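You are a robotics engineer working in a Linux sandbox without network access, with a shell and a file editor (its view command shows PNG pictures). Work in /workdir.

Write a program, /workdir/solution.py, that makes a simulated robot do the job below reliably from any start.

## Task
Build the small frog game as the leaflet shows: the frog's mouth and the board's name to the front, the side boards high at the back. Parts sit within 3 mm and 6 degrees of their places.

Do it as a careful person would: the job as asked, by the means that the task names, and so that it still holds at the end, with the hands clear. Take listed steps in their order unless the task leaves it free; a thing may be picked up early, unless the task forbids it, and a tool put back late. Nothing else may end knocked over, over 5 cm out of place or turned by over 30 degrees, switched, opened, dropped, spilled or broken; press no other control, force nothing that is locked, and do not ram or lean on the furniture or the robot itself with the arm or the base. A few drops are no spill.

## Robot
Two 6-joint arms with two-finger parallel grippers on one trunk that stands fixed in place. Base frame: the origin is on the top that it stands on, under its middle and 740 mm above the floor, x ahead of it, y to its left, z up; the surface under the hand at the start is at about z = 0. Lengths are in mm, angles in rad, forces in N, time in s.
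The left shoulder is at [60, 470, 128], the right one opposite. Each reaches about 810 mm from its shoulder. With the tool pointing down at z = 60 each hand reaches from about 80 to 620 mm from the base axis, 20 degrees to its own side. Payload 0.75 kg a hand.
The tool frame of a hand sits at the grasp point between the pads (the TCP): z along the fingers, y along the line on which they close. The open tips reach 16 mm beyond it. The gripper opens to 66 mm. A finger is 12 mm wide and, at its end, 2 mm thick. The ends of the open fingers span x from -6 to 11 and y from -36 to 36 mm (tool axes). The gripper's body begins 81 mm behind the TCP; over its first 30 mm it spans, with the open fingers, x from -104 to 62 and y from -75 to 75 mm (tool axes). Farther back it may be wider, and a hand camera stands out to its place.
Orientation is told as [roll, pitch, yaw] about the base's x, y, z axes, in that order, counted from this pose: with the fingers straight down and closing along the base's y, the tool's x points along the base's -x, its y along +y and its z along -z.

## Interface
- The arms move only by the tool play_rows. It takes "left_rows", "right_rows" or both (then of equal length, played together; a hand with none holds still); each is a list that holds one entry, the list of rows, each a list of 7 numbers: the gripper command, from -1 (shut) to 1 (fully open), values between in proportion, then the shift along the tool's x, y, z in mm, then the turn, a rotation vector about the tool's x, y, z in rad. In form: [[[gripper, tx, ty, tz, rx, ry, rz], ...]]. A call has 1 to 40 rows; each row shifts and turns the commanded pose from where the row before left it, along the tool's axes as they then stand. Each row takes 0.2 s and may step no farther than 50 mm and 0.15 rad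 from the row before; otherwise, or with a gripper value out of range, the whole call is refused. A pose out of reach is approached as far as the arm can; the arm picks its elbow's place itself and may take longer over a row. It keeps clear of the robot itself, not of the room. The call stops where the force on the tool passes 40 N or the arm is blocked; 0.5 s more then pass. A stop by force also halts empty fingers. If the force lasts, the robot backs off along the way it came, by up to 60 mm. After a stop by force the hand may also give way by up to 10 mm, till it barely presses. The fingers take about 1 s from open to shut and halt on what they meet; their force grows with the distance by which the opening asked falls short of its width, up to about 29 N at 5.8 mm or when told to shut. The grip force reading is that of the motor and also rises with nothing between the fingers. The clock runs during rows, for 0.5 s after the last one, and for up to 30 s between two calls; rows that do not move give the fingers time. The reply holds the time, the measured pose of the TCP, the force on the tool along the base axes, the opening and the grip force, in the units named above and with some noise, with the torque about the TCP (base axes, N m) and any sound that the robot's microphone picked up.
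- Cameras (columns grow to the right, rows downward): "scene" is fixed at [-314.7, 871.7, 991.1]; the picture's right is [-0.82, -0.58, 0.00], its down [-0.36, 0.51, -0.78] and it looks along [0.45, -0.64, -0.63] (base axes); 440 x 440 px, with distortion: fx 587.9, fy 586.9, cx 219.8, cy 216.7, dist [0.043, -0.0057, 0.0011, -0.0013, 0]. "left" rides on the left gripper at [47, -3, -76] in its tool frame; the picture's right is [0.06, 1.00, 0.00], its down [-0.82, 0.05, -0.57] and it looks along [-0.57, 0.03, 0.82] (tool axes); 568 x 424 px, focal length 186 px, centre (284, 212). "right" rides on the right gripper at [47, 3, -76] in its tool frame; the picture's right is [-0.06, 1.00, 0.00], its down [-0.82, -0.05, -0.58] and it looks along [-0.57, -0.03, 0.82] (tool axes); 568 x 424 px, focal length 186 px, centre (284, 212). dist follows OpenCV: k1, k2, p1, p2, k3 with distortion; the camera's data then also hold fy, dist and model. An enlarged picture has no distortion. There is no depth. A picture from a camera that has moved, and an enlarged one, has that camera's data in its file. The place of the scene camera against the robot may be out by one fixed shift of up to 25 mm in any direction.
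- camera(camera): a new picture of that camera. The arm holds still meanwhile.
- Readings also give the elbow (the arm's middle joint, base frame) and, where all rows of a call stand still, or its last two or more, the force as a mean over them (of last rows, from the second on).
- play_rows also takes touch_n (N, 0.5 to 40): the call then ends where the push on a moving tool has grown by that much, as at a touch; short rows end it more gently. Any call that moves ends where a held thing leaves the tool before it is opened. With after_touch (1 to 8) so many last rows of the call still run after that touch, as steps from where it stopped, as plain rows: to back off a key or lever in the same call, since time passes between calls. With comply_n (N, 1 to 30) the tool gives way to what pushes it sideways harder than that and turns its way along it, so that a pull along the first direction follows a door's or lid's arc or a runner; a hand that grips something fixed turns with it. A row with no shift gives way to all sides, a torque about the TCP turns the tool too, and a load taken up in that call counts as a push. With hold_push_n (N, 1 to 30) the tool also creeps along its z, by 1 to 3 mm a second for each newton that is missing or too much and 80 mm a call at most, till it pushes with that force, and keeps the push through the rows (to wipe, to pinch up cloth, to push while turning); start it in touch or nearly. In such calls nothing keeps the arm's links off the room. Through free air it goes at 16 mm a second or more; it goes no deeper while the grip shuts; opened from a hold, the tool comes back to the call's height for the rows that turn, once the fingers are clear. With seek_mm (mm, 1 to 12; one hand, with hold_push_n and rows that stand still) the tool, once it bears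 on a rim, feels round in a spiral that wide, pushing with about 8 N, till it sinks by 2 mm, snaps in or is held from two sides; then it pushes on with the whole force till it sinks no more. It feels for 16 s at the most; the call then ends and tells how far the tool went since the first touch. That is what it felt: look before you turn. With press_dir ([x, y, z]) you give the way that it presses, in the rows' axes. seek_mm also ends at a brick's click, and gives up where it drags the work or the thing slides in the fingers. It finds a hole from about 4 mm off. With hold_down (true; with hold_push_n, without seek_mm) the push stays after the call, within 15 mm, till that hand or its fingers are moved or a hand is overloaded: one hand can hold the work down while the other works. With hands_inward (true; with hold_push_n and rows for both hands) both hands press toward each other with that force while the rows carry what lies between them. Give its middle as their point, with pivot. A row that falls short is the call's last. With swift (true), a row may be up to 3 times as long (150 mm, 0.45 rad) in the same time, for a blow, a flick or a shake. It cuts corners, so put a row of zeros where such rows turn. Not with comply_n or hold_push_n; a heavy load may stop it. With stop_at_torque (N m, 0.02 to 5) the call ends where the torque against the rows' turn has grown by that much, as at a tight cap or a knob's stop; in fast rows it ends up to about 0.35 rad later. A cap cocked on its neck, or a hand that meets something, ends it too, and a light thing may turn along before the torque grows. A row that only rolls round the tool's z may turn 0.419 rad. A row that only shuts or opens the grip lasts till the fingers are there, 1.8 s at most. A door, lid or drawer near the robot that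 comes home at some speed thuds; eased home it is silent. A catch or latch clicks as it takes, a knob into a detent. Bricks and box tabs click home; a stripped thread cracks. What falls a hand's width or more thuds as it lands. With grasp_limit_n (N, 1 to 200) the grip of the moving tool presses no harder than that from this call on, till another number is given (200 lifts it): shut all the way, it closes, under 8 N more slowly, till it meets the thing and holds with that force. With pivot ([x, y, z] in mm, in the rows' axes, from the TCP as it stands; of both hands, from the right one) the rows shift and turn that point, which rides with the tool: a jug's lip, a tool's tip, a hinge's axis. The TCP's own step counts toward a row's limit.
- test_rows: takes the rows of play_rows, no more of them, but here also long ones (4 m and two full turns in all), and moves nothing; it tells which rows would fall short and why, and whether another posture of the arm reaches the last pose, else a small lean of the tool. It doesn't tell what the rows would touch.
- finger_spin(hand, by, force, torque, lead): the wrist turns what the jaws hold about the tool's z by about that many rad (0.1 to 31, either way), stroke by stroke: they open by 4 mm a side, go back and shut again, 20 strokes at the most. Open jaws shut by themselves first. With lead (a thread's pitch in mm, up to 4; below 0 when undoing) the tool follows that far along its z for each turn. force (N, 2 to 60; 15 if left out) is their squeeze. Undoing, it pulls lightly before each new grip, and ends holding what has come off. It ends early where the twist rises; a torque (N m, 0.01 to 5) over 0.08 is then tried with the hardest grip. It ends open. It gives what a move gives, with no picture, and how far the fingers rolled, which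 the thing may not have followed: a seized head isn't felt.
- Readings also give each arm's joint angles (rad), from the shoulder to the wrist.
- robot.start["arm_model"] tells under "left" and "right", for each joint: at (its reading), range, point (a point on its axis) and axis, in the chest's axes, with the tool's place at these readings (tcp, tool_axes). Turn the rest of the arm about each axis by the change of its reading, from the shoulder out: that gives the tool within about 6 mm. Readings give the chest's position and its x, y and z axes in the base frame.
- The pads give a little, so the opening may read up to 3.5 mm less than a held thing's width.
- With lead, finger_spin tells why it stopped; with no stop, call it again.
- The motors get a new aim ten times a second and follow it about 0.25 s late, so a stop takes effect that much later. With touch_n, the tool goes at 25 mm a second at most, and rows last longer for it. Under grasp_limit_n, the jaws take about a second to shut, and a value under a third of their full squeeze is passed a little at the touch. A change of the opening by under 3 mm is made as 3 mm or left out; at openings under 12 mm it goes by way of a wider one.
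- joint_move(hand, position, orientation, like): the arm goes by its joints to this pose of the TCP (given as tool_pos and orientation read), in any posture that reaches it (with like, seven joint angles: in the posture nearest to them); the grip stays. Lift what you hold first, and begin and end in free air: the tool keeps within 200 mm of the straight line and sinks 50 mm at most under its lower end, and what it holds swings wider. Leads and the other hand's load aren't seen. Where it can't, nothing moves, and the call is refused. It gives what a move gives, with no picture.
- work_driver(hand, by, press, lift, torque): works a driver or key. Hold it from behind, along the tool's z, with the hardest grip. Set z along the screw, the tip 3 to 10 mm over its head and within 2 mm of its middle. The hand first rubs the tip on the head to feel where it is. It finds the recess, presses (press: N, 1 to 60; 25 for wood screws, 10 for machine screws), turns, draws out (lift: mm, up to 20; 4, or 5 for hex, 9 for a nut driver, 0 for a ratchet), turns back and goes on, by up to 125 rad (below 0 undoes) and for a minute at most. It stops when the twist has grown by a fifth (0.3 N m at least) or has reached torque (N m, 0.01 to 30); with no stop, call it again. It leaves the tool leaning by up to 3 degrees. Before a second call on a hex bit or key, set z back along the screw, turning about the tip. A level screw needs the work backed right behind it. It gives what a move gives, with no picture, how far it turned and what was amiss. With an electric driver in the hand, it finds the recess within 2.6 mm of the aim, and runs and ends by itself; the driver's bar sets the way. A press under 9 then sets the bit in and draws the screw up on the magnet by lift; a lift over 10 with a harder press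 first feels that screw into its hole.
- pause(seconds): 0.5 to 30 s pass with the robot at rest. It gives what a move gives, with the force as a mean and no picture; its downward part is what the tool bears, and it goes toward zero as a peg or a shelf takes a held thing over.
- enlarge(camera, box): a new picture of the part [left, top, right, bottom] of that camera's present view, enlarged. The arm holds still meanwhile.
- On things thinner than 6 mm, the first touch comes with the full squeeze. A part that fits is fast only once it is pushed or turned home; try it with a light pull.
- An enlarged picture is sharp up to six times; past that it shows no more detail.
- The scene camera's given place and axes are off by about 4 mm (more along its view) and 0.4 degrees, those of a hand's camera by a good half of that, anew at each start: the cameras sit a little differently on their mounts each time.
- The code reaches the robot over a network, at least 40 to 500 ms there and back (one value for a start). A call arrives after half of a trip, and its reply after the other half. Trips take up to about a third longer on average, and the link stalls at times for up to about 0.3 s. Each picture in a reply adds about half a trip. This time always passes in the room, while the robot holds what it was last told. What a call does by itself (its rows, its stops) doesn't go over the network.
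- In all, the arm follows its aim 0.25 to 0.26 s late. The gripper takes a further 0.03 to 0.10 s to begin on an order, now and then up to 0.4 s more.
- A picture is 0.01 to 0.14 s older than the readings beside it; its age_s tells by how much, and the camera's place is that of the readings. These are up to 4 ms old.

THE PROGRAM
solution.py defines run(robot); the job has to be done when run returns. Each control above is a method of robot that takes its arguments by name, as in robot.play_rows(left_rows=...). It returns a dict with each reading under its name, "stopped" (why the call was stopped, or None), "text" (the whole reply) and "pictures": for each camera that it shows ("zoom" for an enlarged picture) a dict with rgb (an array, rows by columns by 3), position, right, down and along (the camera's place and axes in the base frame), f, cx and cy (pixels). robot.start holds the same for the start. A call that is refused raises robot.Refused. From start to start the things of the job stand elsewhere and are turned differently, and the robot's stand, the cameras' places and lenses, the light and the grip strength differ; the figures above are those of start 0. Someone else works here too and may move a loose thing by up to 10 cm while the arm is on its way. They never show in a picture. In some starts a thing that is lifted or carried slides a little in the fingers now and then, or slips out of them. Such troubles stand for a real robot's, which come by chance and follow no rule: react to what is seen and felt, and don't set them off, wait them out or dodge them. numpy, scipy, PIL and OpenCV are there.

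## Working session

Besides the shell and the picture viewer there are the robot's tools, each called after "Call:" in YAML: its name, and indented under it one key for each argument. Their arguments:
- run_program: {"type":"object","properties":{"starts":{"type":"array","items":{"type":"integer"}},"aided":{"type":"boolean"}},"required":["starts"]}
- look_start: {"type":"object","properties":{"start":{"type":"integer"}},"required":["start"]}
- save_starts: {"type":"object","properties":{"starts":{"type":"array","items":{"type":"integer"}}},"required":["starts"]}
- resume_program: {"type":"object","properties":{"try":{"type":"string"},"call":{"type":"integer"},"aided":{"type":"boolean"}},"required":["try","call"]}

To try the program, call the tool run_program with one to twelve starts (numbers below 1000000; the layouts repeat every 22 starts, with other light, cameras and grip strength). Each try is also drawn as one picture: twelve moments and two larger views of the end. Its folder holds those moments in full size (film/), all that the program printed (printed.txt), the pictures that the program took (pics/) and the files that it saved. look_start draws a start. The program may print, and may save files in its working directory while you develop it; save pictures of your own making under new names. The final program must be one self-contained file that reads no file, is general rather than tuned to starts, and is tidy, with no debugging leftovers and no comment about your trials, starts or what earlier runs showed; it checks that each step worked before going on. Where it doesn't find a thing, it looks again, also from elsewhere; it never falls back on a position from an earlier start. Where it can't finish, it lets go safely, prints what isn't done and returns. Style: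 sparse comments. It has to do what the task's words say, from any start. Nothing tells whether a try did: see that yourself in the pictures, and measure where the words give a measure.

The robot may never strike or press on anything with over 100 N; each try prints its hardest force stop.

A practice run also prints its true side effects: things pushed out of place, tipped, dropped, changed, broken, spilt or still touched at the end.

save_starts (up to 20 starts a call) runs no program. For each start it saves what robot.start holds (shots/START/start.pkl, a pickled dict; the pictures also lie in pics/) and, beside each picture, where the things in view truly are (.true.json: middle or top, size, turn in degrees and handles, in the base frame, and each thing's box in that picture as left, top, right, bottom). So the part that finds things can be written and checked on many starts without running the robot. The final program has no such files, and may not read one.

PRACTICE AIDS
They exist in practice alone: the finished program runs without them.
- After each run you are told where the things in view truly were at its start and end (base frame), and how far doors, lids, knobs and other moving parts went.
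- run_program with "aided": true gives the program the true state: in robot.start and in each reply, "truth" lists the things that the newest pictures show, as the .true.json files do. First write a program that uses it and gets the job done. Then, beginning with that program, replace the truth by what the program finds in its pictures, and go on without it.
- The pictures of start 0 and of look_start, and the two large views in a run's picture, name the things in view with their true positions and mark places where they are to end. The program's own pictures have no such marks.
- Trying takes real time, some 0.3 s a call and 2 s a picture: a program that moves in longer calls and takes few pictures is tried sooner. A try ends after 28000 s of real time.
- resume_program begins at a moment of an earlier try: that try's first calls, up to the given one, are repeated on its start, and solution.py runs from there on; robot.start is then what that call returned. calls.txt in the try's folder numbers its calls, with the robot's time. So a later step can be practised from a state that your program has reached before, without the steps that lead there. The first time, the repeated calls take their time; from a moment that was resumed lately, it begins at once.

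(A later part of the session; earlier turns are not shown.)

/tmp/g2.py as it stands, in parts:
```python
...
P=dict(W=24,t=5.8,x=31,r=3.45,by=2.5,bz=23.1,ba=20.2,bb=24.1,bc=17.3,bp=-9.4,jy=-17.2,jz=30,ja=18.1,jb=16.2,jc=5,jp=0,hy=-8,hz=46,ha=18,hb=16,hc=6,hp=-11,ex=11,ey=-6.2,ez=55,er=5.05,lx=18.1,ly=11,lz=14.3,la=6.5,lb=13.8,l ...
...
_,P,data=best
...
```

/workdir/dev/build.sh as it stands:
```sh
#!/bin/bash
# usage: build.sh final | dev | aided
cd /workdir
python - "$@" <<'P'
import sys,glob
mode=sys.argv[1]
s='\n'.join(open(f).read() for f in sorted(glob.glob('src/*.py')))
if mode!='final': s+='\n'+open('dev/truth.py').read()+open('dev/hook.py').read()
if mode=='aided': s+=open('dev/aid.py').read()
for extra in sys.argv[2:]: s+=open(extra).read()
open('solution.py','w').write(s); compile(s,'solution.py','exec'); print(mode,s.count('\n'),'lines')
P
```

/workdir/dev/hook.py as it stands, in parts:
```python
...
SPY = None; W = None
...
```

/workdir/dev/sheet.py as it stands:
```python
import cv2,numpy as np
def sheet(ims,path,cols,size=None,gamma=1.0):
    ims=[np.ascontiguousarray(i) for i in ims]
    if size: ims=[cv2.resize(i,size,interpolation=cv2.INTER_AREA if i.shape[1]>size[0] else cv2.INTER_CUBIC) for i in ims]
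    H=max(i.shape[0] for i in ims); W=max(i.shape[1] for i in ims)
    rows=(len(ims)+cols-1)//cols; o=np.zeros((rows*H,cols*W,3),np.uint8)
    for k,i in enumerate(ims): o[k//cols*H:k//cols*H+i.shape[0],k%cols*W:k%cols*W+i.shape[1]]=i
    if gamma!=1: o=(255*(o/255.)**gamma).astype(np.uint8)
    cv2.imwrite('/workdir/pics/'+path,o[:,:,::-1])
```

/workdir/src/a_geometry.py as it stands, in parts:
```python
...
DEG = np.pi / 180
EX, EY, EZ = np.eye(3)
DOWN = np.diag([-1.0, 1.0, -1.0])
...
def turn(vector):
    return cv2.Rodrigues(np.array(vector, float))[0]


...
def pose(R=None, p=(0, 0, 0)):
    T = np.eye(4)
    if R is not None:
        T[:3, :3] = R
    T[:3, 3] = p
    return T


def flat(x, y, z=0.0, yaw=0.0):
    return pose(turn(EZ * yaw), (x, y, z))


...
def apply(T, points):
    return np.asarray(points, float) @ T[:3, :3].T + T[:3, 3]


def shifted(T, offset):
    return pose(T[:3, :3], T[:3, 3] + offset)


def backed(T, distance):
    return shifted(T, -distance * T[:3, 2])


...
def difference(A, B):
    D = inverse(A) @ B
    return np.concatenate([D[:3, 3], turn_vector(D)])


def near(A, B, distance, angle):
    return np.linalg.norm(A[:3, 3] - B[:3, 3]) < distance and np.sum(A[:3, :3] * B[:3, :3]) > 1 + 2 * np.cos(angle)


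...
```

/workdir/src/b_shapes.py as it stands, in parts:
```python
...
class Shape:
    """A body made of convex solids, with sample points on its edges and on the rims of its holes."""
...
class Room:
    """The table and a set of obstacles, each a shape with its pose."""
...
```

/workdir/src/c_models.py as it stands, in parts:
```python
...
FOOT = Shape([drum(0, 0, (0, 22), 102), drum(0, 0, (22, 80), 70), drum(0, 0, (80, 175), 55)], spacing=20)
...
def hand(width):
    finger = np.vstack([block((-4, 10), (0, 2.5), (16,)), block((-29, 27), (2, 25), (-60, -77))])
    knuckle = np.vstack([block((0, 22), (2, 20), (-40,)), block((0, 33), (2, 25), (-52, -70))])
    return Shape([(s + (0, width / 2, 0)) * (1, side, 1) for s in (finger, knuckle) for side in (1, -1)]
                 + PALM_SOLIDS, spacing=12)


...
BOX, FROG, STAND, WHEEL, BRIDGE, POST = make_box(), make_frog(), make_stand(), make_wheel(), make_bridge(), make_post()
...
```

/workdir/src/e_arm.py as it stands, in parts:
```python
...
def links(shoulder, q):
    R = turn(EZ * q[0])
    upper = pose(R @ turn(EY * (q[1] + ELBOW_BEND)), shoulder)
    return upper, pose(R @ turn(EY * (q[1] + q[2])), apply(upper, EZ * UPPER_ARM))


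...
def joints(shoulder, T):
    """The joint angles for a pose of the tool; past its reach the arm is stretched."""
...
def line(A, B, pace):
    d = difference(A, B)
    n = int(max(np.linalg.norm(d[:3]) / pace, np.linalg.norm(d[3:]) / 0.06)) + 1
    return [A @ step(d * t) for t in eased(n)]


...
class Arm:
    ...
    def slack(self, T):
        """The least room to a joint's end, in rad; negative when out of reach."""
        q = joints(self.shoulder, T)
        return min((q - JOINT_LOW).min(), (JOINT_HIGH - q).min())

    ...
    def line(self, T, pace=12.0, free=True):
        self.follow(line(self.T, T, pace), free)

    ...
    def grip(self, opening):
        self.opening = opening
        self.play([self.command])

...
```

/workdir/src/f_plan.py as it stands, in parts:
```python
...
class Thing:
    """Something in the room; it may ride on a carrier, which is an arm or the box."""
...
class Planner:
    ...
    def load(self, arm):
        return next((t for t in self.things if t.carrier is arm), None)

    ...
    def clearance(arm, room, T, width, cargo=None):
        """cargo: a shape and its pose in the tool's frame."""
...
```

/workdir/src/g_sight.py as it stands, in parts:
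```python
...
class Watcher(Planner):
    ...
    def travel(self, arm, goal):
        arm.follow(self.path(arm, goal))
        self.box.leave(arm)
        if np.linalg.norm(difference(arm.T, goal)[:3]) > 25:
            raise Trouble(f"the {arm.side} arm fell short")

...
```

```bash
cd /workdir && cat dev/hook.py dev/truth.py dev/lib.py dev/resume.py dev/x_near.py; ls dev runs
```

```text
# ---- development hook
import pickle, time, traceback, sys
np.set_printoptions(precision=1, suppress=True, linewidth=200)
LOG = []
class Spy:
    def __init__(s, robot): s.robot, s.start, s.Refused, s.n, s.truth, s.last, s.pics = robot, robot.start, robot.Refused, 0, robot.start.get('truth'), robot.start, 0
    def __getattr__(s, name):
        f = getattr(s.robot, name)
        def call(**k):
            r = f(**k); s.n += 1; s.pics += name in ('camera', 'enlarge')
            if r.get('truth') and name in ('camera', 'enlarge'): s.truth = r['truth']
            if name == 'play_rows': s.last = r
            if r.get('stopped'): say('STOP', r['stopped'], r.get('left_tool_pos'), r.get('right_tool_pos'), r.get('left_grip_width'), r.get('right_grip_width'))
            return r
        return call
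SPY = None; W = None
OUT = open('log.txt', 'w')
def say(*a): print(f'[{SPY.n}]', *a, file=OUT, flush=True)
def f6(d): return f'{np.round(d[:3],1)} {np.round(d[3:]/DEG,1)}'
def true_near(kind, T):
    if not SPY.truth: return None
    c = [U @ flat(0, 0, 0, 2*np.pi*k/kind.turns) for K, U in truth_things(SPY.truth) if K is kind for k in range(kind.turns)]
    return min(c, key=lambda U: np.linalg.norm(difference(T, U) * [1,1,1,30,30,30]), default=None)
NAMES = {id(k.shape): k for k in (BOX, FROG, STAND, WHEEL, BRIDGE, POST, NAME, SIDE, HOLDER, LEAFLET)}
_search = search
def search(views, shape, guesses, doubt, others, reach, **k):
    fit = _search(views, shape, guesses, doubt, others, reach, **k); kind = NAMES[id(shape)]
    caller = sys._getframe(1).f_code.co_name
    if caller == 'sight': caller = sys._getframe(2).f_code.co_name
    if caller == 'identify' or kind is LEAFLET: return fit
    U = true_near(kind, fit.T) if fit.share > .3 else None
    say(f'  #{len(LOG)} {caller} {kind.name} share {fit.share:.2f} n {fit.count} moved', f6(difference(guesses[0], fit.T)), '' if U is None else '| vs truth ' + f6(difference(U, fit.T)))
    LOG.append(dict(tag=caller, kind=kind.name, views=[pack(v, o) for v, o in zip(views, others)], fit=fit.T, share=fit.share, guesses=guesses, doubt=doubt, reach=reach, kw=k, truth=SPY.truth, call=SPY.n))
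    return fit
def pack(v, others):
    if not hasattr(v, 'png'): v.png = cv2.imencode('.png', v.rgb)[1]
    return dict(png=v.png, f=v.f, centre=v.centre, T=v.T, others=[(s.solids, T, m) for s, T, m in others])
def wrap(cls, name, after=None, before=None):
    f = getattr(cls, name)
    def g(s, *a, **k):
        if before: before(s, *a, **k)
        r = f(s, *a, **k)
        if after: after(s, r, *a, **k)
        return r
    setattr(cls, name, g)
def tilt(T): return round(np.arccos(-T[2, 2]) / DEG)
wrap(Planner, 'next_move', lambda s, r, *a: say('PLAN', r[1].kind.name, r[0].arm.side, 'from', r[1].T[:3, 3], 'to', r[0].goal[:3, 3], 'tilt', tilt(r[1].T @ r[0].grasp.T), 'cost %.1f' % r[0].cost, 'handover' if r[0].taker else 'stop' if r[0].seat is None else '', 't %.0f' % SPY.last['time']))
wrap(Watcher, 'travel', lambda s, r, arm, goal: say(' travel', arm.side, goal[:3, 3], 'off', f6(difference(goal, arm.T))))
wrap(Calibration, 'update', lambda s, r, *a: r or say('  box sighting REJECTED'))
wrap(Arm, 'grip', lambda s, r, o: say(' grip', s.side, o, '->', s.width))
wrap(Arm, 'settle', lambda s, r, T, tol, *a, **k: say('  settle %.1f/%.1f' % (r, tol)))
_follow = Arm.follow
def follow(s, poses, free=True):
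    _follow(s, poses, free)
    fr = sys._getframe(1)
    if fr.f_code.co_name == 'lower' and not free:
        say('  circle' if len(poses) == 24 else '  lower', fr.f_locals['stage'], 'at', f6(difference(fr.f_locals['goal'], fr.f_locals['part'].T)), 'F', np.array(SPY.last[s.side + '_wrist_force']), 'w', s.width)
Arm.follow = follow
wrap(Builder, 'lower', lambda s, r, *a: r or say('  BLOCKED'))
STATES = {}
SEATS = [s for _, ss in STEPS for s in ss]
def dump_state(W):
    who = lambda c: None if c is None else 'box' if c is W.box else W.arms.index(c)
    st = {k: v for k, v in W.arms[0].robot.start.items() if k not in ('pictures', 'text', 'truth')}
    st['pictures'] = {c: {k: v for k, v in p.items() if k != 'rgb'} for c, p in W.arms[0].robot.start['pictures'].items()}
    return pickle.dumps(dict(start=st, place=W.box.place, cov=W.box.cov, extra={k: v for k, v in vars(W).items() if k not in ('arms', 'box', 'things', 'views', 'survey', 'unseen', 'fixed', 'robot', 'body', 'failures', 'aim', 'inspected', 'squared')},
        arms=[dict(error=a.error, fs=a.friction.state, fc=a.friction.cov, opening=a.opening, read=a.read, width=a.width, command=a.command) for a in W.arms],
        things=[(t.kind.name, t.local, who(t.carrier), next((i for i, s in enumerate(SEATS) if s is t.seat), None), t.width) for t in W.things]))
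def load_state(robot, blob):
    global SPY, W
    d = pickle.loads(blob); SPY = Spy(robot); SPY.start = d['start']
    for p in SPY.start['pictures'].values(): p['rgb'] = np.zeros((424, 568, 3), np.uint8)
    SPY.last = {**d['start'], **robot.start}
    W = Builder(SPY); W.box.place, W.box.cov = d['place'], d['cov']; vars(W).update(d['extra']); W.things = []
    for a, s in zip(W.arms, d['arms']):
        a.friction.state, a.friction.cov = s.pop('fs'), s.pop('fc'); vars(a).update(s)
    for name, local, who, seat, width in d['things']:
        t = Thing(next(k for k in NAMES.values() if k.name == name)); t.local = local; t.width = width
        t.carrier = None if who is None else W.box if who == 'box' else W.arms[who]; t.seat = None if seat is None else SEATS[seat]; W.things.append(t)
def remember(*a, **k): STATES[SPY.n] = dump_state(W)
wrap(Planner, 'next_move', before=remember)
wrap(Builder, 'place', before=remember)
wrap(Builder, 'recover', before=lambda s: (say('TROUBLE', sys.exc_info()[1], 't %.0f' % SPY.last['time']), remember()))
wrap(Surveyor, 'scan', before=lambda s: (say('SCAN', s.lost, [t.kind.name for t in s.missing()]), remember()))
def log_tile(s, arm, view):
    LOG.append(dict(tag='tile', kind=None, views=[pack(view, s.blockers(None, arm))], share=0, truth=SPY.truth, call=SPY.n, side=arm.side, box=s.box.T, known=[(t.kind.name, t.T) for t in s.known()]))
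    say(f'  #{len(LOG)-1} tile', arm.side, view.T[:3, 3], [(t['name'], t['centre'], t['yaw'], t['tilt']) for t in SPY.truth or [] if t['tilt'] > 3])
wrap(Surveyor, 'discover', before=log_tile)
def log_admit(s, r, view, others, kind, fit):
    U = true_near(kind, fit.T)
    if r or fit.share > .5 and fit.count > 40: say('   ', 'ADMIT' if r else 'lead', kind.name, 'share %.2f n %d fill %.2f' % (fit.share, fit.count, view.fill(kind, fit.T, others)), fit.T[:3, 3], '' if U is None else '| vs truth ' + f6(difference(U, fit.T)))
wrap(Surveyor, 'admit', log_admit)
wrap(Surveyor, 'find_leaflet', lambda s, r, *a: say('LEAFLET', [t.T[:3, 3] if true_near(LEAFLET, t.T) is None else f6(difference(true_near(LEAFLET, t.T), t.T)) for t in s.known() if t.kind is LEAFLET]))
wrap(Builder, 'square', before=lambda s, p, a: (say('SQUARE', p.kind.name), remember()))
wrap(Builder, 'inspect', lambda s, r, p, *a: say(' inspected', p.kind.name, 'turned %.1f' % (r / DEG), [(t['centre'], t['yaw'], t['tilt']) for t in SPY.truth or [] if t['name'].endswith(p.kind.name) and np.linalg.norm(t['centre'][:2] - p.T[:2, 3]) < 30]))
RESUME = None
def main(W): W.build()
def run(robot):
    global SPY, W
    t0 = time.time()
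    if RESUME: load_state(robot, RESUME[1]); SPY.n = RESUME[0]
    else: SPY = Spy(robot); W = Builder(SPY)
    try: main(W)
    except Exception: print(traceback.format_exc()[-400:]); say(traceback.format_exc())
    finally:
        say('END', [(t['name'], t['centre'], t['yaw'], t['tilt']) for t in SPY.truth or []])
        pickle.dump(LOG, open('log.pkl', 'wb')); pickle.dump(STATES, open('states.pkl', 'wb')); print('calls', SPY.n, 'pics', SPY.pics, 'real %.0f cpu %.0f' % (time.time() - t0, time.process_time()))
        for a in W.arms: say(a.side, np.round(a.error * 1e3, 0), np.round(a.friction.state.T * 1e3, 1))
def truth_things(ts):
    out=[]
    for t in ts:
        for key,k in (('game box',BOX),('iron frog',FROG),('stand',STAND),('wheel',WHEEL),('bridge',BRIDGE),('post',POST),('name',NAME),('side',SIDE),('holder',HOLDER),('game leaflet',LEAFLET)):
            if key in t['name']:
                out.append((k,flat(*t['centre'][:2],70 if k is BOX else t['foot_top_z'][0],t['yaw']*DEG+(np.pi/2 if k is HOLDER else 0))@flat(0,5 if k is FROG else 0)))
    return out
import glob,pickle,sys,json,time
for _f in sorted(glob.glob('/workdir/src/[a-x]_*.py')): exec(compile(open(_f).read(),_f,'exec'))
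sys.path.insert(0,'/workdir/dev')
from sheet import sheet
np.set_printoptions(precision=2,suppress=True,linewidth=200)
KINDS={k.name:k for k in (BOX,FROG,STAND,WHEEL,BRIDGE,POST,NAME,SIDE,HOLDER,LEAFLET)}
def draw(view,items,others=(),s=2,gamma=1.):
    im=cv2.resize(view.rgb,None,fx=s,fy=s,interpolation=cv2.INTER_CUBIC)
    if gamma!=1: im=(255*(im/255.)**gamma).astype(np.uint8)
    for shape,T in items:
        i=visible_edges(view,shape,T,others)
        if not len(i): continue
        uv,al,n=edge_frames(view,shape,T,i); off,tr=find_edges(view,uv,al,n,2)
        for p,o,t in zip(uv,off,tr):
            cv2.circle(im,tuple(np.round(((p+.5)*s-.5)*8).astype(int)),8,(0,255,255) if abs(o)<1.2 and t>.2 else (255,0,255),-1,cv2.LINE_AA,3)
    return im
def crop(view,shape,T,im,s=2,pad=15):
    uv=np.clip(view.project(apply(T,shape.corners)),0,view.size); a=np.maximum(uv.min(0)-pad,0); b=np.minimum(uv.max(0)+pad,view.size)
    a,b=(a*s).astype(int),(b*s).astype(int); return im[a[1]:b[1],a[0]:b[0]]
def outline(im,view,shape,T,s=2,col=(255,255,0)):
    m=cv2.resize(view.silhouette(shape,T),None,fx=s,fy=s,interpolation=cv2.INTER_NEAREST)
    cv2.drawContours(im,cv2.findContours(m,cv2.RETR_LIST,cv2.CHAIN_APPROX_NONE)[0],-1,col,1)
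from scipy.spatial import cKDTree
def fitdims(build,P,free,data,rounds=5,reach=3,verbose=True,sig=[30,30,30,.2,.2,.2],ps=3.):
    """data: list of [views,T,others]"""
    for it in range(rounds):
        S=build(P); key=lambda s:np.hstack([s.P,s.n1+s.n2,np.abs(s.tangent)]); D=[]
        for k in free:
            S2=build({**P,k:P[k]+.01}); d,j=cKDTree(key(S2)).query(key(S)); D.append(np.where(d[:,None]<.1,(S2.P[j]-S.P)/.01,0))
        D=np.array(D); H=np.eye(len(free))/ps**2; g=np.zeros(len(free)); sh=[]
        for d in data:
            f=refine(d[0],S,d[1],spread(*sig),[d[2]]*len(d[0]),(reach,2),d[1]); d[1]=T=f.T; sh.append(f.share)
            Hh=np.zeros((6+len(free),)*2); Hh[:6,:6]=np.diag(1/np.array(sig)**2); gg=np.zeros(6+len(free))
            for v in d[0]:
                i=visible_edges(v,S,T,d[2])
                if not len(i): continue
                uv,al,n=edge_frames(v,S,T,i); e,tr=find_edges(v,uv,al,n,reach); C=inverse(v.T)@T; Q=apply(C,S.P[i]); xy=Q[:,:2]/Q[:,2:]
                pull=np.column_stack([n,-np.sum(n*xy,1)])*v.f/Q[:,2:]@C[:3,:3]
                J=np.hstack([pull,np.cross(S.P[i],pull),np.einsum('knj,nj->nk',D[:,i],pull)]); w=tr/(1+(e/(reach*.4))**2/2)**2
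                Hh+=J.T@(J*w[:,None]); gg+=J.T@(w*e)
            K=Hh[6:,:6]@np.linalg.inv(Hh[:6,:6]); H+=Hh[6:,6:]-K@Hh[:6,6:]; g+=gg[6:]-K@gg[:6]
        dx=np.linalg.solve(H,g)
        for k,x in zip(free,dx): P[k]+=float(np.clip(x,-1.5,1.5))
    sd=np.sqrt(np.diag(np.linalg.inv(H)))
    if verbose: print('share',np.round(np.percentile(sh,[0,50,100]),2),' '.join(f'{k}={P[k]:.2f}({s:.2f})' for k,s in zip(free,sd)))
    return build(P)
ALL=pickle.load(open('/workdir/dev/truth.pkl','rb'))
exec(open('/workdir/dev/truth.py').read())
def fitto(i,w,h): k=min(w/i.shape[1],h/i.shape[0]); return cv2.resize(i,None,fx=k,fy=k,interpolation=cv2.INTER_AREA)
def fitsheet(data,S,name='a.png',cols=3,size=500,gamma=.7):
    sheet([fitto(crop(d[0][0],S,d[1],draw(d[0][0],[(S,d[1])],d[2],gamma=gamma)),size,size*.75) for d in data],name,cols)
class FakeRobot:
    def __init__(s,n): s.start=pickle.load(open(f'/workdir/shots/{n}/start.pkl','rb'))
def runlog(run):
    L=pickle.load(open(glob.glob(f'/workdir/runs/{run}*/log.pkl')[0],'rb'))
    return L
_SH={}
def unpack(e):
    v=View(cv2.imdecode(e['png'],1),e['f'],e['centre'],e['T'])
    oth=[]
    for solids,T,m in e['others']:
        key=np.vstack(solids).round(2).tobytes()
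        if key not in _SH: _SH[key]=Shape(solids,spacing=30)
        oth.append((_SH[key],T,m))
    return v,oth
def entry(e):
    vs=[unpack(x) for x in e['views']]
    return [v for v,_ in vs],KINDS.get(e['kind']),[o for _,o in vs]
def show(run,ids,name='a.png',cols=2,s=1.3,gamma=.75,cropped=False):
    L=runlog(run); ims=[]
    for i in ids:
        vs,k,oths=entry(L[i])
        for v,oth in zip(vs,oths):
            im=draw(v,[(k.shape,L[i]['fit'])] if k else [],oth,s=s,gamma=gamma)
            if cropped: im=fitto(crop(v,k.shape,L[i]['fit'],im,s=s,pad=25),500,400)
            im=np.ascontiguousarray(im); cv2.putText(im,f"{i} {L[i]['share']:.2f}",(4,16),0,.55,(255,255,255),2); ims.append(im)
    sheet(ims,name,cols)
import sys,pickle,glob,zlib,base64
S=pickle.load(open(glob.glob(f'/workdir/runs/{sys.argv[1]}*/states.pkl')[0],'rb'))
if len(sys.argv)<3: print(sorted(S)); sys.exit()
n=int(sys.argv[2])
open('/workdir/dev/_state.py','w').write(f"\nimport zlib,base64\nRESUME=({n},zlib.decompress(base64.b64decode({base64.b64encode(zlib.compress(S[n]))!r})))\n")

def main(W):
    arm = W.arms[1]; rng = np.random.default_rng(0); out = []
    arm.command = arm.read
    W.unseen = []; W.things = [Thing(BOX, flat(900, 0, 70))]
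    A = pose(DOWN, arm.shoulder * (1, 1, 0) + (230 * np.cos(.6), 230 * np.sin(.6), 150))
    W.travel(arm, A)
    room = W.room()
    while len(out) < 700:
        r, z, tl, az, roll = rng.uniform(110, 200), rng.uniform(15, 60), rng.uniform(0, 55) * DEG, rng.uniform(-np.pi, np.pi), rng.uniform(-2, 2)
        T = pose(turn(EZ * az) @ turn(EY * tl) @ turn(EZ * (roll - az + .6)) @ DOWN, arm.shoulder * (1, 1, 0) + (r * np.cos(.6), r * np.sin(.6), z))
        if min(arm.slack(T), arm.slack(backed(T, 70))) < .03 or W.clearance(arm, room, T, 50) < -5: continue
        d1, d2 = difference(arm.command, backed(T, 70)), np.array([0, 0, 70., 0, 0, 0])
        rep = SPY.robot.test_rows(right_rows=[[[0.5, *map(float, d1)], [0.5, *map(float, d2)]]])
        out.append((T, rep['text'], {k: v for k, v in rep.items() if k not in ('text', 'pictures', 'truth')}))
    pickle.dump((arm.shoulder, out), open('near.pkl', 'wb'))
dev:
_state.py
aid.py
base0.py
build.sh
dbg1.py
dbg2.py
dry.py
ex1.py
hook.py
kin0.py
lib.py
models.py
resume.py
sheet.py
sub.py
truth.pkl
truth.py
x_box.py
x_col.py
x_col2.py
x_disc.py
x_fric.py
x_hyst.py
x_insert.py
x_near.py
x_scan.py
x_short.py
x_sq.py
x_survey.py

runs:
002_start1
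003_start6
004_start6
005_start6
006_start0
006_start7
006_start9
007_start0
008_start0
009_start0
010_start0
011_start0
012_start0
013_start0
014_start0
015_start0
016_start0
017_start1
017_start2
017_start4
018_start2
019_start2
020_start4
021_start0
021_start10
021_start11
021_start14
021_start16
021_start17
021_start19
021_start3
021_start5
021_start7
021_start8
021_start9
022_start14
022_start5
022_start6
023_start6
024_start0
024_start1
024_start10
024_start11
024_start12
024_start13
024_start2
024_start3
024_start4
024_start7
024_start8
024_start9
025_start2
```

```bash
cd /workdir && cat > /tmp/n1.py <<'E'
exec(open('dev/lib.py').read())
sh,out=pickle.load(open('runs/025_start2/near.pkl','rb'))
from collections import Counter
print(sh)
c=Counter(re.sub(r'[-\d.]+','#',t) for _,t,_ in out)
for k,v in c.most_common(): print(v,k)
for T,t,d in out[:6]: print(t,d)
E
python /tmp/n1.py
```

```text
[  59.9 -469.8  128.1]
332 every row is in reach
164 right hand would fall short: row # (row #: the arm would meet the robot's body; short by # mm and # rad; no clear posture reaches the last pose from here; it does with the tool turned by [#, #, #] rad about the base axes)
158 right hand would fall short: row # (row #: the arm would meet the robot's body; short by # mm and # rad; no clear posture reaches the last pose from here)
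27 right hand would fall short: row #, # (row #: the arm would meet the robot's body; short by # mm and # rad; no clear posture reaches the last pose from here)
16 right hand would fall short: row #, # (row #: the arm would meet the robot's body; short by # mm and # rad; no clear posture reaches the last pose from here; it does with the tool turned by [#, #, #] rad about the base axes)
2 right hand would fall short: row # (row #: the arm would meet the robot's body; short by # mm and # rad; another posture of the arm reaches the last pose)
1 right hand would fall short: row #, # (row #: joint # at its end (# is at the shoulder); short by # mm and # rad; no clear posture reaches the last pose from here; it does with the tool turned by [#, #, #] rad about the base axes)
right hand would fall short: row 2 (row 2: the arm would meet the robot's body; short by 39.0 mm and 0.0 rad; no clear posture reaches the last pose from here; it does with the tool turned by [-0.07, 0.244, 0.0] rad about the base axes) {'stopped': None, 'right hand would fall short': "row 2 (row 2: the arm would meet the robot's body; short by 39.0 mm and 0.0 rad; no clear posture reaches the last pose from here; it does with the tool turned by [-0.07, 0.244, 0.0] rad about the base axes)"}
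every row is in reach {'stopped': None, 'every row is in reach': ''}
right hand would fall short: row 2 (row 2: the arm would meet the robot's body; short by 36.0 mm and 0.0 rad; no clear posture reaches the last pose from here) {'stopped': None, 'right hand would fall short': "row 2 (row 2: the arm would meet the robot's body; short by 36.0 mm and 0.0 rad; no clear posture reaches the last pose from here)"}
right hand would fall short: row 2 (row 2: the arm would meet the robot's body; short by 4.0 mm and 0.0 rad; no clear posture reaches the last pose from here; it does with the tool turned by [-0.14, 0.175, -0.14] rad about the base axes) {'stopped': None, 'right hand would fall short': "row 2 (row 2: the arm would meet the robot's body; short by 4.0 mm and 0.0 rad; no clear posture reaches the last pose from here; it does with the tool turned by [-0.14, 0.175, -0.14] rad about the base axes)"}
every row is in reach {'stopped': None, 'every row is in reach': ''}
every row is in reach {'stopped': None, 'every row is in reach': ''}
```

```bash
cd /workdir && cat > /tmp/n2.py <<'E'
exec(open('dev/lib.py').read())
sh,out=pickle.load(open('runs/025_start2/near.pkl','rb'))
B=[];OK=[]
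for T,t,_ in out:
    if 'every' in t: OK.append(T)
    elif 'row 2 (row 2' in t:
        s=float(re.findall(r'short by ([\d.]+) mm',t)[0]); B.append((backed(T,s),s))
print(len(B),len(OK))
body=Room([(FOOT,flat(*sh[:2]))])
def feats(T):
    q=joints(sh,T); up,fore=links(sh,q)
    ax=lambda p: np.hypot(*(p-sh)[:2])
    return [body.clearance(hand(50),T,200,table=False)]+[ax(apply(T,(0,0,-d))) for d in (0,50,100,150,200)]+[T[2,3],*q[1:3],q[4]]
Fb=np.array([feats(T) for T,s in B]); Fo=np.array([feats(T) for T in OK])
for n,a,b in zip('clr r0 r50 r100 r150 r200 z q1 q2 q4'.split(),Fb.T,Fo.T): print(n,np.percentile(a,[0,5,50,95,100]),np.percentile(b,[0,5,50,95,100]))
print(np.percentile([s for _,s in B],[0,10,30,50,70,90,100]), sorted(set(s for _,s in B))[:30])
E
python /tmp/n2.py
```

```text
324 332
clr [-14.15  -0.24  23.42  39.59  47.36] [ 8.26 19.09 38.27 59.92 70.32]
r0 [113.35 122.97 147.93 176.11 197.69] [120.62 143.19 178.61 197.05 199.96]
r50 [106.46 126.85 154.08 181.8  189.77] [131.55 152.13 184.89 218.37 236.38]
r100 [ 92.24 118.02 159.31 213.12 228.06] [129.86 154.12 192.2  246.97 276.59]
r150 [ 71.46 111.12 165.84 246.29 267.31] [119.58 150.99 200.9  279.02 316.85]
r200 [ 50.96 101.17 174.2  280.72 306.57] [105.94 148.79 211.32 311.17 357.15]
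z [ 26.33  40.52  75.68 103.14 112.84] [15.13 19.21 40.21 57.73 59.98]
q1 [-1.14 -0.83 -0.44  0.1   0.26] [-0.66 -0.49 -0.2   0.22  0.35]
q2 [2.27 2.34 2.59 2.75 2.88] [2.07 2.24 2.55 2.74 2.89]
q4 [0.67 0.94 1.27 1.54 1.62] [0.6  0.78 1.09 1.49 1.66]
[ 3. 13. 26. 38. 52. 64. 71.] [3.0, 4.0, 6.0, 7.0, 9.0, 10.0, 12.0, 13.0, 14.0, 15.0, 16.0, 17.0, 18.0, 19.0, 20.0, 21.0, 22.0, 23.0, 24.0, 25.0, 26.0, 27.0, 28.0, 29.0, 30.0, 31.0, 32.0, 33.0, 34.0, 35.0]
```

```bash
cd /workdir && cat > /tmp/n3.py <<'E'
exec(open('dev/lib.py').read())
from scipy.optimize import least_squares, minimize
sh,out=pickle.load(open('runs/025_start2/near.pkl','rb'))
B=[];OK=[];NO=[]
for T,t,_ in out:
    if 'every' in t: OK+= [T,backed(T,70),backed(T,35)]
    elif 'row 2 (row 2' in t:
        s=float(re.findall(r'short by ([\d.]+) mm',t)[0]); NO.append(T)
        if s<66: B.append(backed(T,s))
base=sh*(1,1,0)
B,OK,NO=[np.array([shifted(T,-base) for T in X]) for X in (B,OK,NO)]
def dist(X,p,n):
    C=p[2:].reshape(n,4); P=np.einsum('nij,kj->nki',X[:,:3,:3],C[:,:3])+X[:,None,:3,3]
    r=np.hypot(P[...,0],P[...,1]); dz=np.maximum(P[...,2]-p[1],0)
    return (np.hypot(np.maximum(r-p[0],0),dz)-C[:,3]).min(1)
rng=np.random.default_rng(0)
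for n in (1,2,3,4,6):
    best=None
    for it in range(25):
        p=np.concatenate([[rng.uniform(0,80),rng.uniform(20,200)],np.column_stack([rng.uniform(-80,60,n),rng.uniform(-60,60,n),rng.uniform(-200,0,n),rng.uniform(40,90,n)]).ravel()])
        f=lambda p: np.concatenate([dist(B,p,n),np.minimum(dist(OK,p,n),0),np.maximum(dist(NO,p,n),0)])
        r=least_squares(f,p,loss='soft_l1',max_nfev=60)
        if best is None or r.cost<best.cost: best=r
    p=best.x; print(n,round(best.cost),p[:2],np.percentile(dist(B,p,n),[0,5,25,50,75,95,100]),(dist(OK,p,n)<0).sum(),(dist(NO,p,n)>0).sum()); print(p[2:].reshape(n,4))
E
python /tmp/n3.py
```

```text
1 0 [213.17 189.01] [0. 0. 0. 0. 0. 0. 0.] 0 324
[[-30.89 -12.89 -34.66  -0.  ]]
2 1757 [88.21 65.18] [-27.74 -14.04  -4.67   0.28   4.66  10.04  17.33] 45 30
[[ -21.45    2.29  -27.01   82.67]
 [ -25.51   -0.69 -101.63  109.25]]
3 898 [104.36  81.35] [-15.34  -6.78  -2.29  -0.01   2.25   7.06  16.  ] 32 30
[[ -29.29   -0.01 -101.29   89.59]
 [   3.79   36.28   -3.58   23.18]
 [   1.91  -36.8    -1.51   22.04]]
4 0 [179.5 141.2] [-0. -0. -0. -0. -0. -0.  0.] 413 0
[[ -69.75  -22.82 -186.74   39.02]
 [ -35.62    4.68 -137.14    9.12]
 [  -4.86  -11.01  -10.67    0.  ]
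 [ -22.04   16.13  -70.95    0.  ]]
6 435 [108.34  82.06] [-9.9  -4.28 -1.2   0.03  1.21  3.72  8.57] 17 16
[[ 43.84   3.63 -80.8   15.83]
 [  1.59 -35.68   4.23  15.34]
 [  6.14  35.53   9.11  10.55]
 [  2.53 -46.43 -44.57  25.17]
 [  2.78  38.86 -18.22  19.79]
 [  1.67  43.81 -55.46  29.91]]
```

```bash
cd /workdir && cat > /tmp/n4.py <<'E'
exec(open('/tmp/n3.py').read().split('def dist')[0])
from scipy.optimize import minimize
def dist(X,pts,R,H,R2=55,H2=175):
    P=np.einsum('nij,kj->nki',X[:,:3,:3],pts)+X[:,None,:3,3]
    r=np.hypot(P[...,0],P[...,1]); 
    d=np.hypot(np.maximum(r-R,0),np.maximum(P[...,2]-H,0))+np.minimum(np.maximum(r-R,P[...,2]-H),0)
    return d.min(1),pts[d.argmin(1)]
for w in (50,66):
  pts=hand(w).skin
  def f(p):
    d=dist(B,pts,*p)[0]; return np.abs(d-np.median(d)).mean()
  r=minimize(f,[105,80],method='Nelder-Mead'); d,wh=dist(B,pts,*r.x); print(w,r.x,r.fun,np.percentile(d,[0,5,25,50,75,95,100]))
  print(' ok',np.percentile(dist(OK,pts,*r.x)[0],[0,1,2,5,10]),' no',np.percentile(dist(NO,pts,*r.x)[0],[90,95,98,99,100]))
  for i in np.argsort(d)[[0,1,2,3,4,-5,-4,-3,-2,-1]]: print(d[i].round(1),wh[i],apply(B[i],wh[i]))
E
python /tmp/n4.py
```

```text
50 [126.87  90.3 ] 3.4989727761652687 [-29.75 -16.5  -10.17  -6.96  -4.85  -1.29   1.6 ]
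 ok [-23.97 -13.93 -10.85  -6.95  -1.88]  no [-10.01  -6.87  -4.18  -3.73  -2.45]
-29.8 [ 33.  50. -52.] [18.1  95.42 56.37]
-22.5 [ 28.33  75.   -77.  ] [ 19.37 102.32  67.79]
-21.3 [ 28.33  75.   -77.  ] [ 18.15 104.04  67.19]
-20.9 [ 17.08  25.83 -15.67] [45.51 95.7  62.43]
-20.3 [ 33. -50. -52.] [103.4    2.26  70.  ]
0.1 [ 20.93  41.96 -32.86] [101.15  76.83  86.78]
0.2 [-16.5  -38.75 -22.  ] [114.19  55.84  81.34]
0.5 [ 18.5   38.75 -22.  ] [102.72  75.3   81.15]
0.5 [ 20.93  41.96 -32.86] [110.11  57.56  90.8 ]
1.6 [-23.64 -45.18 -43.71] [93.67 80.61 91.9 ]
66 [121.46  92.15] 1.8503459957590365 [-24.32 -12.44  -8.67  -7.6   -6.58  -3.72  -1.95]
 ok [-18.88  -9.89  -8.83  -5.14  -0.95]  no [-10.65  -8.82  -6.18  -6.09  -4.68]
-24.3 [ 33.    52.25 -52.  ] [16.59 95.71 54.72]
-22.2 [ 34.  75. -77.] [18.56 97.13 69.9 ]
-20.7 [ 34.  75. -77.] [17.68 99.19 70.1 ]
-19.3 [ 33. -58. -52.] [102.01  -4.85  66.6 ]
-15.8 [ 33. -58. -52.] [105.6    4.23  76.09]
-2.4 [ 20.93  49.96 -32.86] [89.91 72.04 89.8 ]
-2.3 [ 20.93  49.96 -32.86] [94.13 73.02 87.26]
-2.3 [-16.5  -46.75 -22.  ] [107.43  51.57  80.97]
-2.0 [-23.64 -53.18 -43.71] [86.27 78.12 90.19]
-1.9 [ 20.93  49.96 -32.86] [102.92  54.09  90.2 ]
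```

```bash
cd /workdir && cat > /tmp/n5.py <<'E'
exec(open('/tmp/n3.py').read().split('def dist')[0])
from scipy.optimize import minimize
def dist(X,pts,a,b,H,rot=0):
    P=np.einsum('nij,kj->nki',X[:,:3,:3],pts)+X[:,None,:3,3]
    P=P@turn(EZ*rot)
    e=P-(a,b,H)
    d=np.linalg.norm(np.maximum(e,0),axis=2)+np.minimum(e.max(2),0)
    return d.min(1),pts[d.argmin(1)]
for w in (50,66):
  pts=Shape(hand(w).solids,spacing=4).skin
  def f(p):
    d=dist(B,pts,*p)[0]; return np.abs(d-np.median(d)).mean()
  for p0 in ([100,80,80,0],[80,100,80,0],[90,90,80,0.5]):
    r=minimize(f,p0,method='Nelder-Mead',options=dict(maxfev=300)); d,wh=dist(B,pts,*r.x); print(w,r.x,r.fun,np.percentile(d,[0,5,25,50,75,95,100]))
  print(' ok',np.percentile(dist(OK,pts,*r.x)[0],[0,1,2,5,10]),' no',np.percentile(dist(NO,pts,*r.x)[0],[90,95,98,99,100]))
pts=hand(66).skin
P=np.einsum('nij,kj->nki',B[:,:3,:3],pts)+B[:,None,:3,3]; P=P.reshape(-1,3)
im=np.full((900,1500,3),255,np.uint8)
for p in P:
    if p[2]<80: cv2.circle(im,(int(150+p[0]*3),int(750-p[1]*3)),1,(0,0,0),-1)
    az=np.arctan2(p[1],p[0])
    if .3<az<.9: cv2.circle(im,(int(800+np.hypot(*p[:2])*3),int(850-p[2]*3)),1,(0,0,0),-1)
for r in (50,100,125): cv2.circle(im,(150,750),r*3,(255,0,0),1); cv2.line(im,(800+3*r,0),(800+3*r,900),(255,0,0)); cv2.line(im,(800,850-3*r),(1500,850-3*r),(255,0,0))
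cv2.imwrite('pics/a.png',im)
E
python /tmp/n5.py
```

```text
50 [116.2   91.2   95.07   0.  ] 2.793722465876803 [-21.86 -17.62 -14.37 -11.88 -10.05  -5.62   4.02]
50 [114.59  89.71  93.63  -0.  ] 2.795510990993234 [-20.21 -16.19 -12.76 -10.43  -8.5   -4.06   5.69]
50 [139.86  97.57 112.78   0.12] 2.799327205300267 [-39.47 -35.3  -31.82 -29.52 -27.53 -23.53 -11.24]
 ok [-43.96 -33.74 -31.96 -29.12 -25.5 ]  no [-32.12 -30.26 -28.34 -27.19 -24.72]
66 [157.66 133.42 139.09   0.04] 2.7129559626141413 [-64.9  -62.72 -57.54 -55.04 -53.71 -50.09 -38.87]
66 [115.45  91.18  97.22   0.03] 2.722890239583937 [-22.92 -20.58 -15.59 -13.11 -11.77  -7.82   3.8 ]
66 [140.3   77.71 113.31   0.41] 2.197257753710357 [-51.92 -34.25 -30.26 -28.78 -27.5  -24.79  -8.96]
 ok [-38.47 -33.34 -31.81 -27.15 -24.  ]  no [-32.4  -30.17 -28.3  -26.66 -25.69]
```

View /workdir/pics/a.png

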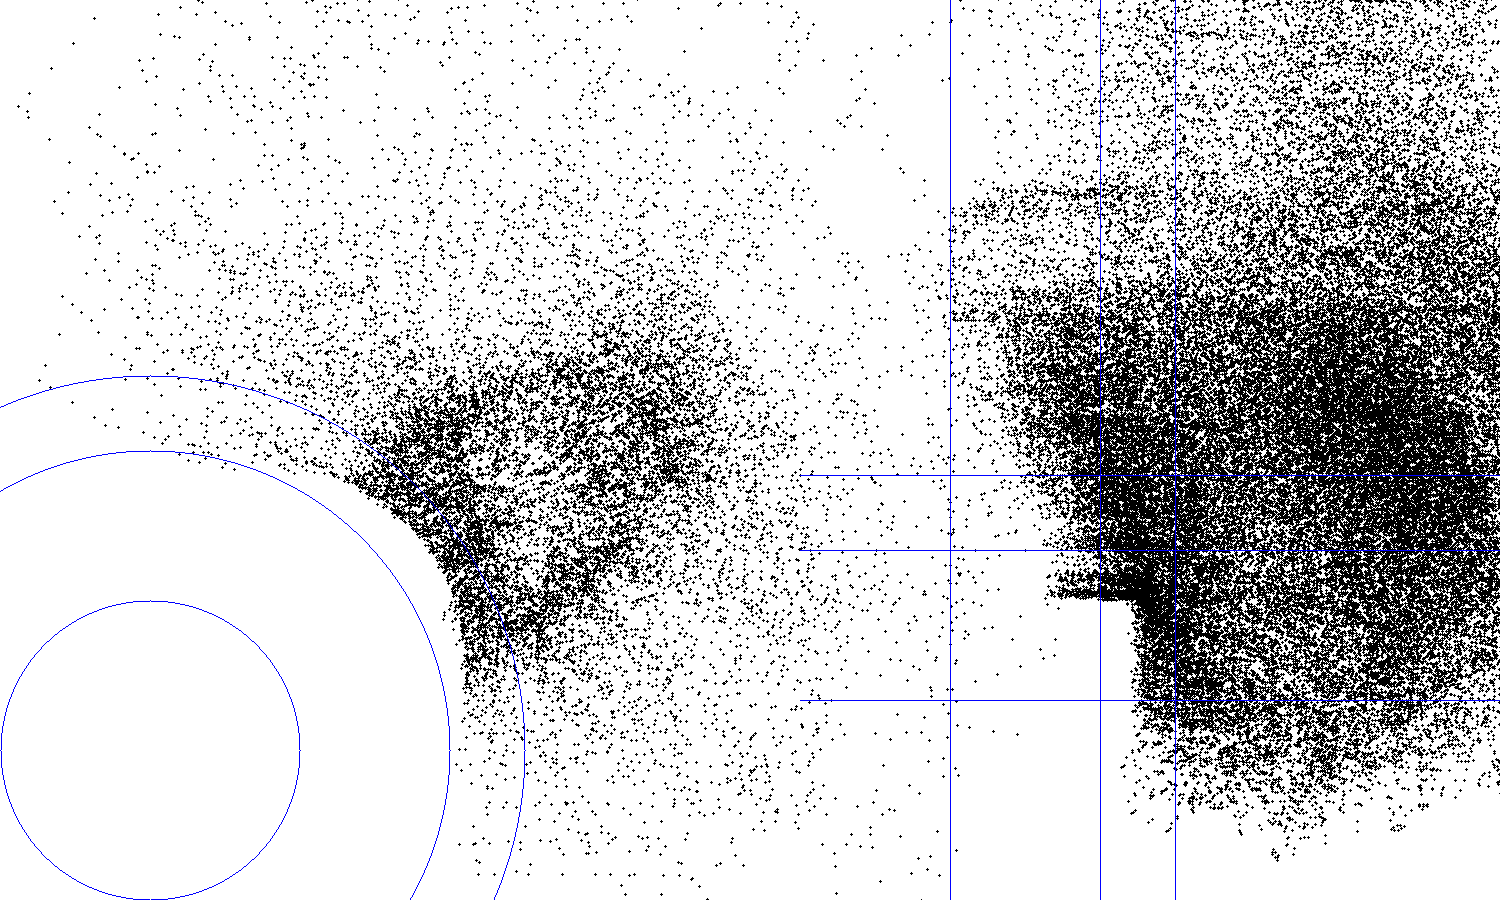

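```bash
cd /workdir && cat > dev/x_near.py <<'E'

def main(W):
    arm = W.arms[1]; rng = np.random.default_rng(0); out = {}
    arm.command = arm.read
    W.unseen = []; W.things = [Thing(BOX, flat(900, 0, 70))]
    room = W.room()
    for name, opening, centre, az0, rs in (('a', 30, arm.shoulder * (1, 1, 0), .6, (110, 190)), ('b', 30, arm.shoulder * (1, 1, 0), -.1, (110, 190)), ('c', 66, arm.shoulder * (1, 1, 0), 1.3, (110, 190)), ('pole', 30, np.zeros(3), -.5, (60, 150))):
        A = pose(DOWN, centre + (230 * np.cos(az0), 230 * np.sin(az0), 150))
        arm.opening = opening
        W.travel(arm, A); arm.grip(opening)
        out[name] = []
        while len(out[name]) < 250:
            r, z, tl, az, roll = rng.uniform(*rs), rng.uniform(15, 60), rng.uniform(0, 55) * DEG, rng.uniform(-np.pi, np.pi), rng.uniform(-2, 2)
            T = pose(turn(EZ * az) @ turn(EY * tl) @ turn(EZ * (roll - az + .6)) @ DOWN, centre + (r * np.cos(az0), r * np.sin(az0), z))
            if min(arm.slack(T), arm.slack(backed(T, 70))) < .03 or W.clearance(arm, room, T, opening) < -5: continue
            d1, d2 = difference(arm.command, backed(T, 70)), np.array([0, 0, 70., 0, 0, 0])
            g = 2 * opening / 66 - 1
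            rep = SPY.robot.test_rows(right_rows=[[[g, *map(float, d1)], [g, *map(float, d2)]]])
            out[name].append((T, rep['text']))
    pickle.dump((arm.shoulder, out), open('near.pkl', 'wb'))
E
dev/build.sh dev dev/x_near.py
```

```text
dev 1872 lines
```

Call:
run_program:
  starts: [2]
  aided: true

```text
start 2: the program ran to its end; ended at 75 s after 1008 calls; force stops 0; side effects: none; picture: runs/026_start2/film.png
truly, at the start (base frame, mm): frog game box middle [347.0, 50.0, 44.0], turned -91.0 degrees; grooved corner post middle [451.0, -190.0, 35.0], turned -124.0 degrees; grooved corner post middle [107.0, -227.0, 35.0], turned 47.0 degrees; grooved corner post middle [295.0, -276.0, 35.0], turned 41.0 degrees; grooved corner post middle [451.0, -267.0, 35.0], turned 22.0 degrees; green name board middle [299.0, 413.0, 60.0], turned -15.0 degrees; red side board middle [287.0, 366.0, 40.0], turned -15.0 degrees; red side board middle [275.0, 320.0, 40.0], turned -15.0 degrees; green iron frog middle [292.0, -178.0, 30.0], turned -77.0 degrees; black mill stand middle [334.0, -423.0, 22.0], turned 5.0 degrees; brass paddle wheel middle [172.0, -361.0, 15.0], turned 105.0 degrees; black iron bridge middle [386.0, -309.0, 19.0], turned -142.0 degrees; black iron bridge middle [142.0, -66.0, 19.0], turned 114.0 degrees; wooden board holder middle [287.0, 366.0, 10.0], turned -105.0 degrees; frog game leaflet middle [652.0, 120.0, 133.0], turned -87.0 degrees
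truly, at the end (base frame, mm): frog game box middle [347.0, 50.0, 44.0], turned -91.0 degrees; grooved corner post middle [451.0, -190.0, 35.0], turned -124.0 degrees; grooved corner post middle [107.0, -227.0, 35.0], turned 47.0 degrees; grooved corner post middle [295.0, -276.0, 35.0], turned 41.0 degrees; grooved corner post middle [451.0, -267.0, 35.0], turned 22.0 degrees; green name board middle [299.0, 413.0, 60.0], turned -15.0 degrees; red side board middle [287.0, 366.0, 40.0], turned -15.0 degrees; red side board middle [275.0, 320.0, 40.0], turned -15.0 degrees; green iron frog middle [292.0, -178.0, 30.0], turned -77.0 degrees; black mill stand middle [334.0, -423.0, 22.0], turned 5.0 degrees; brass paddle wheel middle [172.0, -361.0, 15.0], turned 105.0 degrees; black iron bridge middle [386.0, -309.0, 19.0], turned -142.0 degrees; black iron bridge middle [142.0, -66.0, 19.0], turned 114.0 degrees; wooden board holder middle [287.0, 366.0, 10.0], turned -105.0 degrees; frog game leaflet middle [652.0, 120.0, 133.0], turned -87.0 degrees
calls 8 pics 0 real 115 cpu 5
```

```bash
cd /workdir && cat > /tmp/n6.py <<'E'
exec(open('dev/lib.py').read())
from scipy.optimize import minimize
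sh,O=pickle.load(open('runs/026_start2/near.pkl','rb'))
def dist(X,pts,R,H):
    P=np.einsum('nij,kj->nki',X[:,:3,:3],pts)+X[:,None,:3,3]
    r=np.hypot(P[...,0],P[...,1])
    d=np.maximum(r-R,P[...,2]-H)
    return d.min(1)
im=np.full((900,1600,3),255,np.uint8)
for k,(name,out) in enumerate(O.items()):
    B=[];OK=[];NO=[]
    for T,t in out:
        if 'every' in t: OK+= [T,backed(T,70),backed(T,35)]
        elif 'row 2 (row 2' in t:
            s=float(re.findall(r'short by ([\d.]+) mm',t)[0]); NO.append(T)
            if s<66: B.append(backed(T,s))
    print(name,len(OK)//3,len(NO),len(B))
    base=sh*(1,1,0)*(name!='pole')
    B,OK,NO=[np.array([shifted(T,-base) for T in X]) for X in (B,OK,NO)]
    if not len(B): continue
    for w in (30,66):
        pts=hand(w).skin
        print('  ',w,np.percentile(dist(B,pts,113,84),[0,5,25,50,75,95,100]),' ok',np.percentile(dist(OK,pts,113,84),[0,1,2,5]),' no',np.percentile(dist(NO,pts,113,84),[90,95,100]))
    pts=hand(66 if name=='c' else 30).skin
    P=(np.einsum('nij,kj->nki',B[:,:3,:3],pts)+B[:,None,:3,3]).reshape(-1,3)
    for p in P:
        r=np.hypot(*p[:2])
        if r<195: cv2.circle(im,(int(k*400+r*2),int(850-p[2]*3)),1,(0,0,0),-1)
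    for r in (50,100,125): cv2.line(im,(k*400+2*r,0),(k*400+2*r,900),(255,0,0)); cv2.line(im,(0,850-3*r),(1600,850-3*r),(255,0,0))
cv2.imwrite('pics/a.png',im)
E
python /tmp/n6.py
```

```text
a 150 93 89
   30 [-21.97  -4.13   0.34   1.22   1.97   4.64   6.44]  ok [-7.2  -0.91  0.69  3.39]  no [-2.17 -1.45 -0.43]
   66 [-21.97 -14.07  -9.47  -5.91  -1.23   4.46   8.66]  ok [-16.35 -12.38  -8.98  -2.89]  no [-8.19 -5.99 -3.3 ]
b 150 96 90
   30 [-11.35  -7.85  -4.72  -2.29   0.62   2.62   9.04]  ok [-10.62  -6.04  -4.19   0.27]  no [-5.63 -4.82  1.37]
   66 [-22.64 -19.22 -13.3   -9.77  -3.95   3.06  10.15]  ok [-18.34 -15.39 -11.98  -7.58]  no [-10.2   -6.83  -3.38]
c 128 109 99
   30 [-7.45 -4.35  1.21  5.11  8.8  13.47 16.13]  ok [-10.5   -1.36   0.73   5.36]  no [ 2.91  4.93 10.44]
   66 [-10.75  -7.62  -4.69  -2.06   0.54   5.28   7.54]  ok [-10.22  -5.38  -4.03  -0.68]  no [-6.09 -3.18 -1.25]
pole 215 26 26
   30 [-61.25 -55.35 -49.89 -41.52 -36.71 -26.81  -9.05]  ok [-60.86 -54.6  -51.63 -45.15]  no [-35.51 -33.18 -30.5 ]
   66 [-63.6  -61.62 -50.19 -45.05 -32.67 -26.34  -8.39]  ok [-66.31 -56.49 -54.42 -48.89]  no [-37.26 -31.66 -30.5 ]
```

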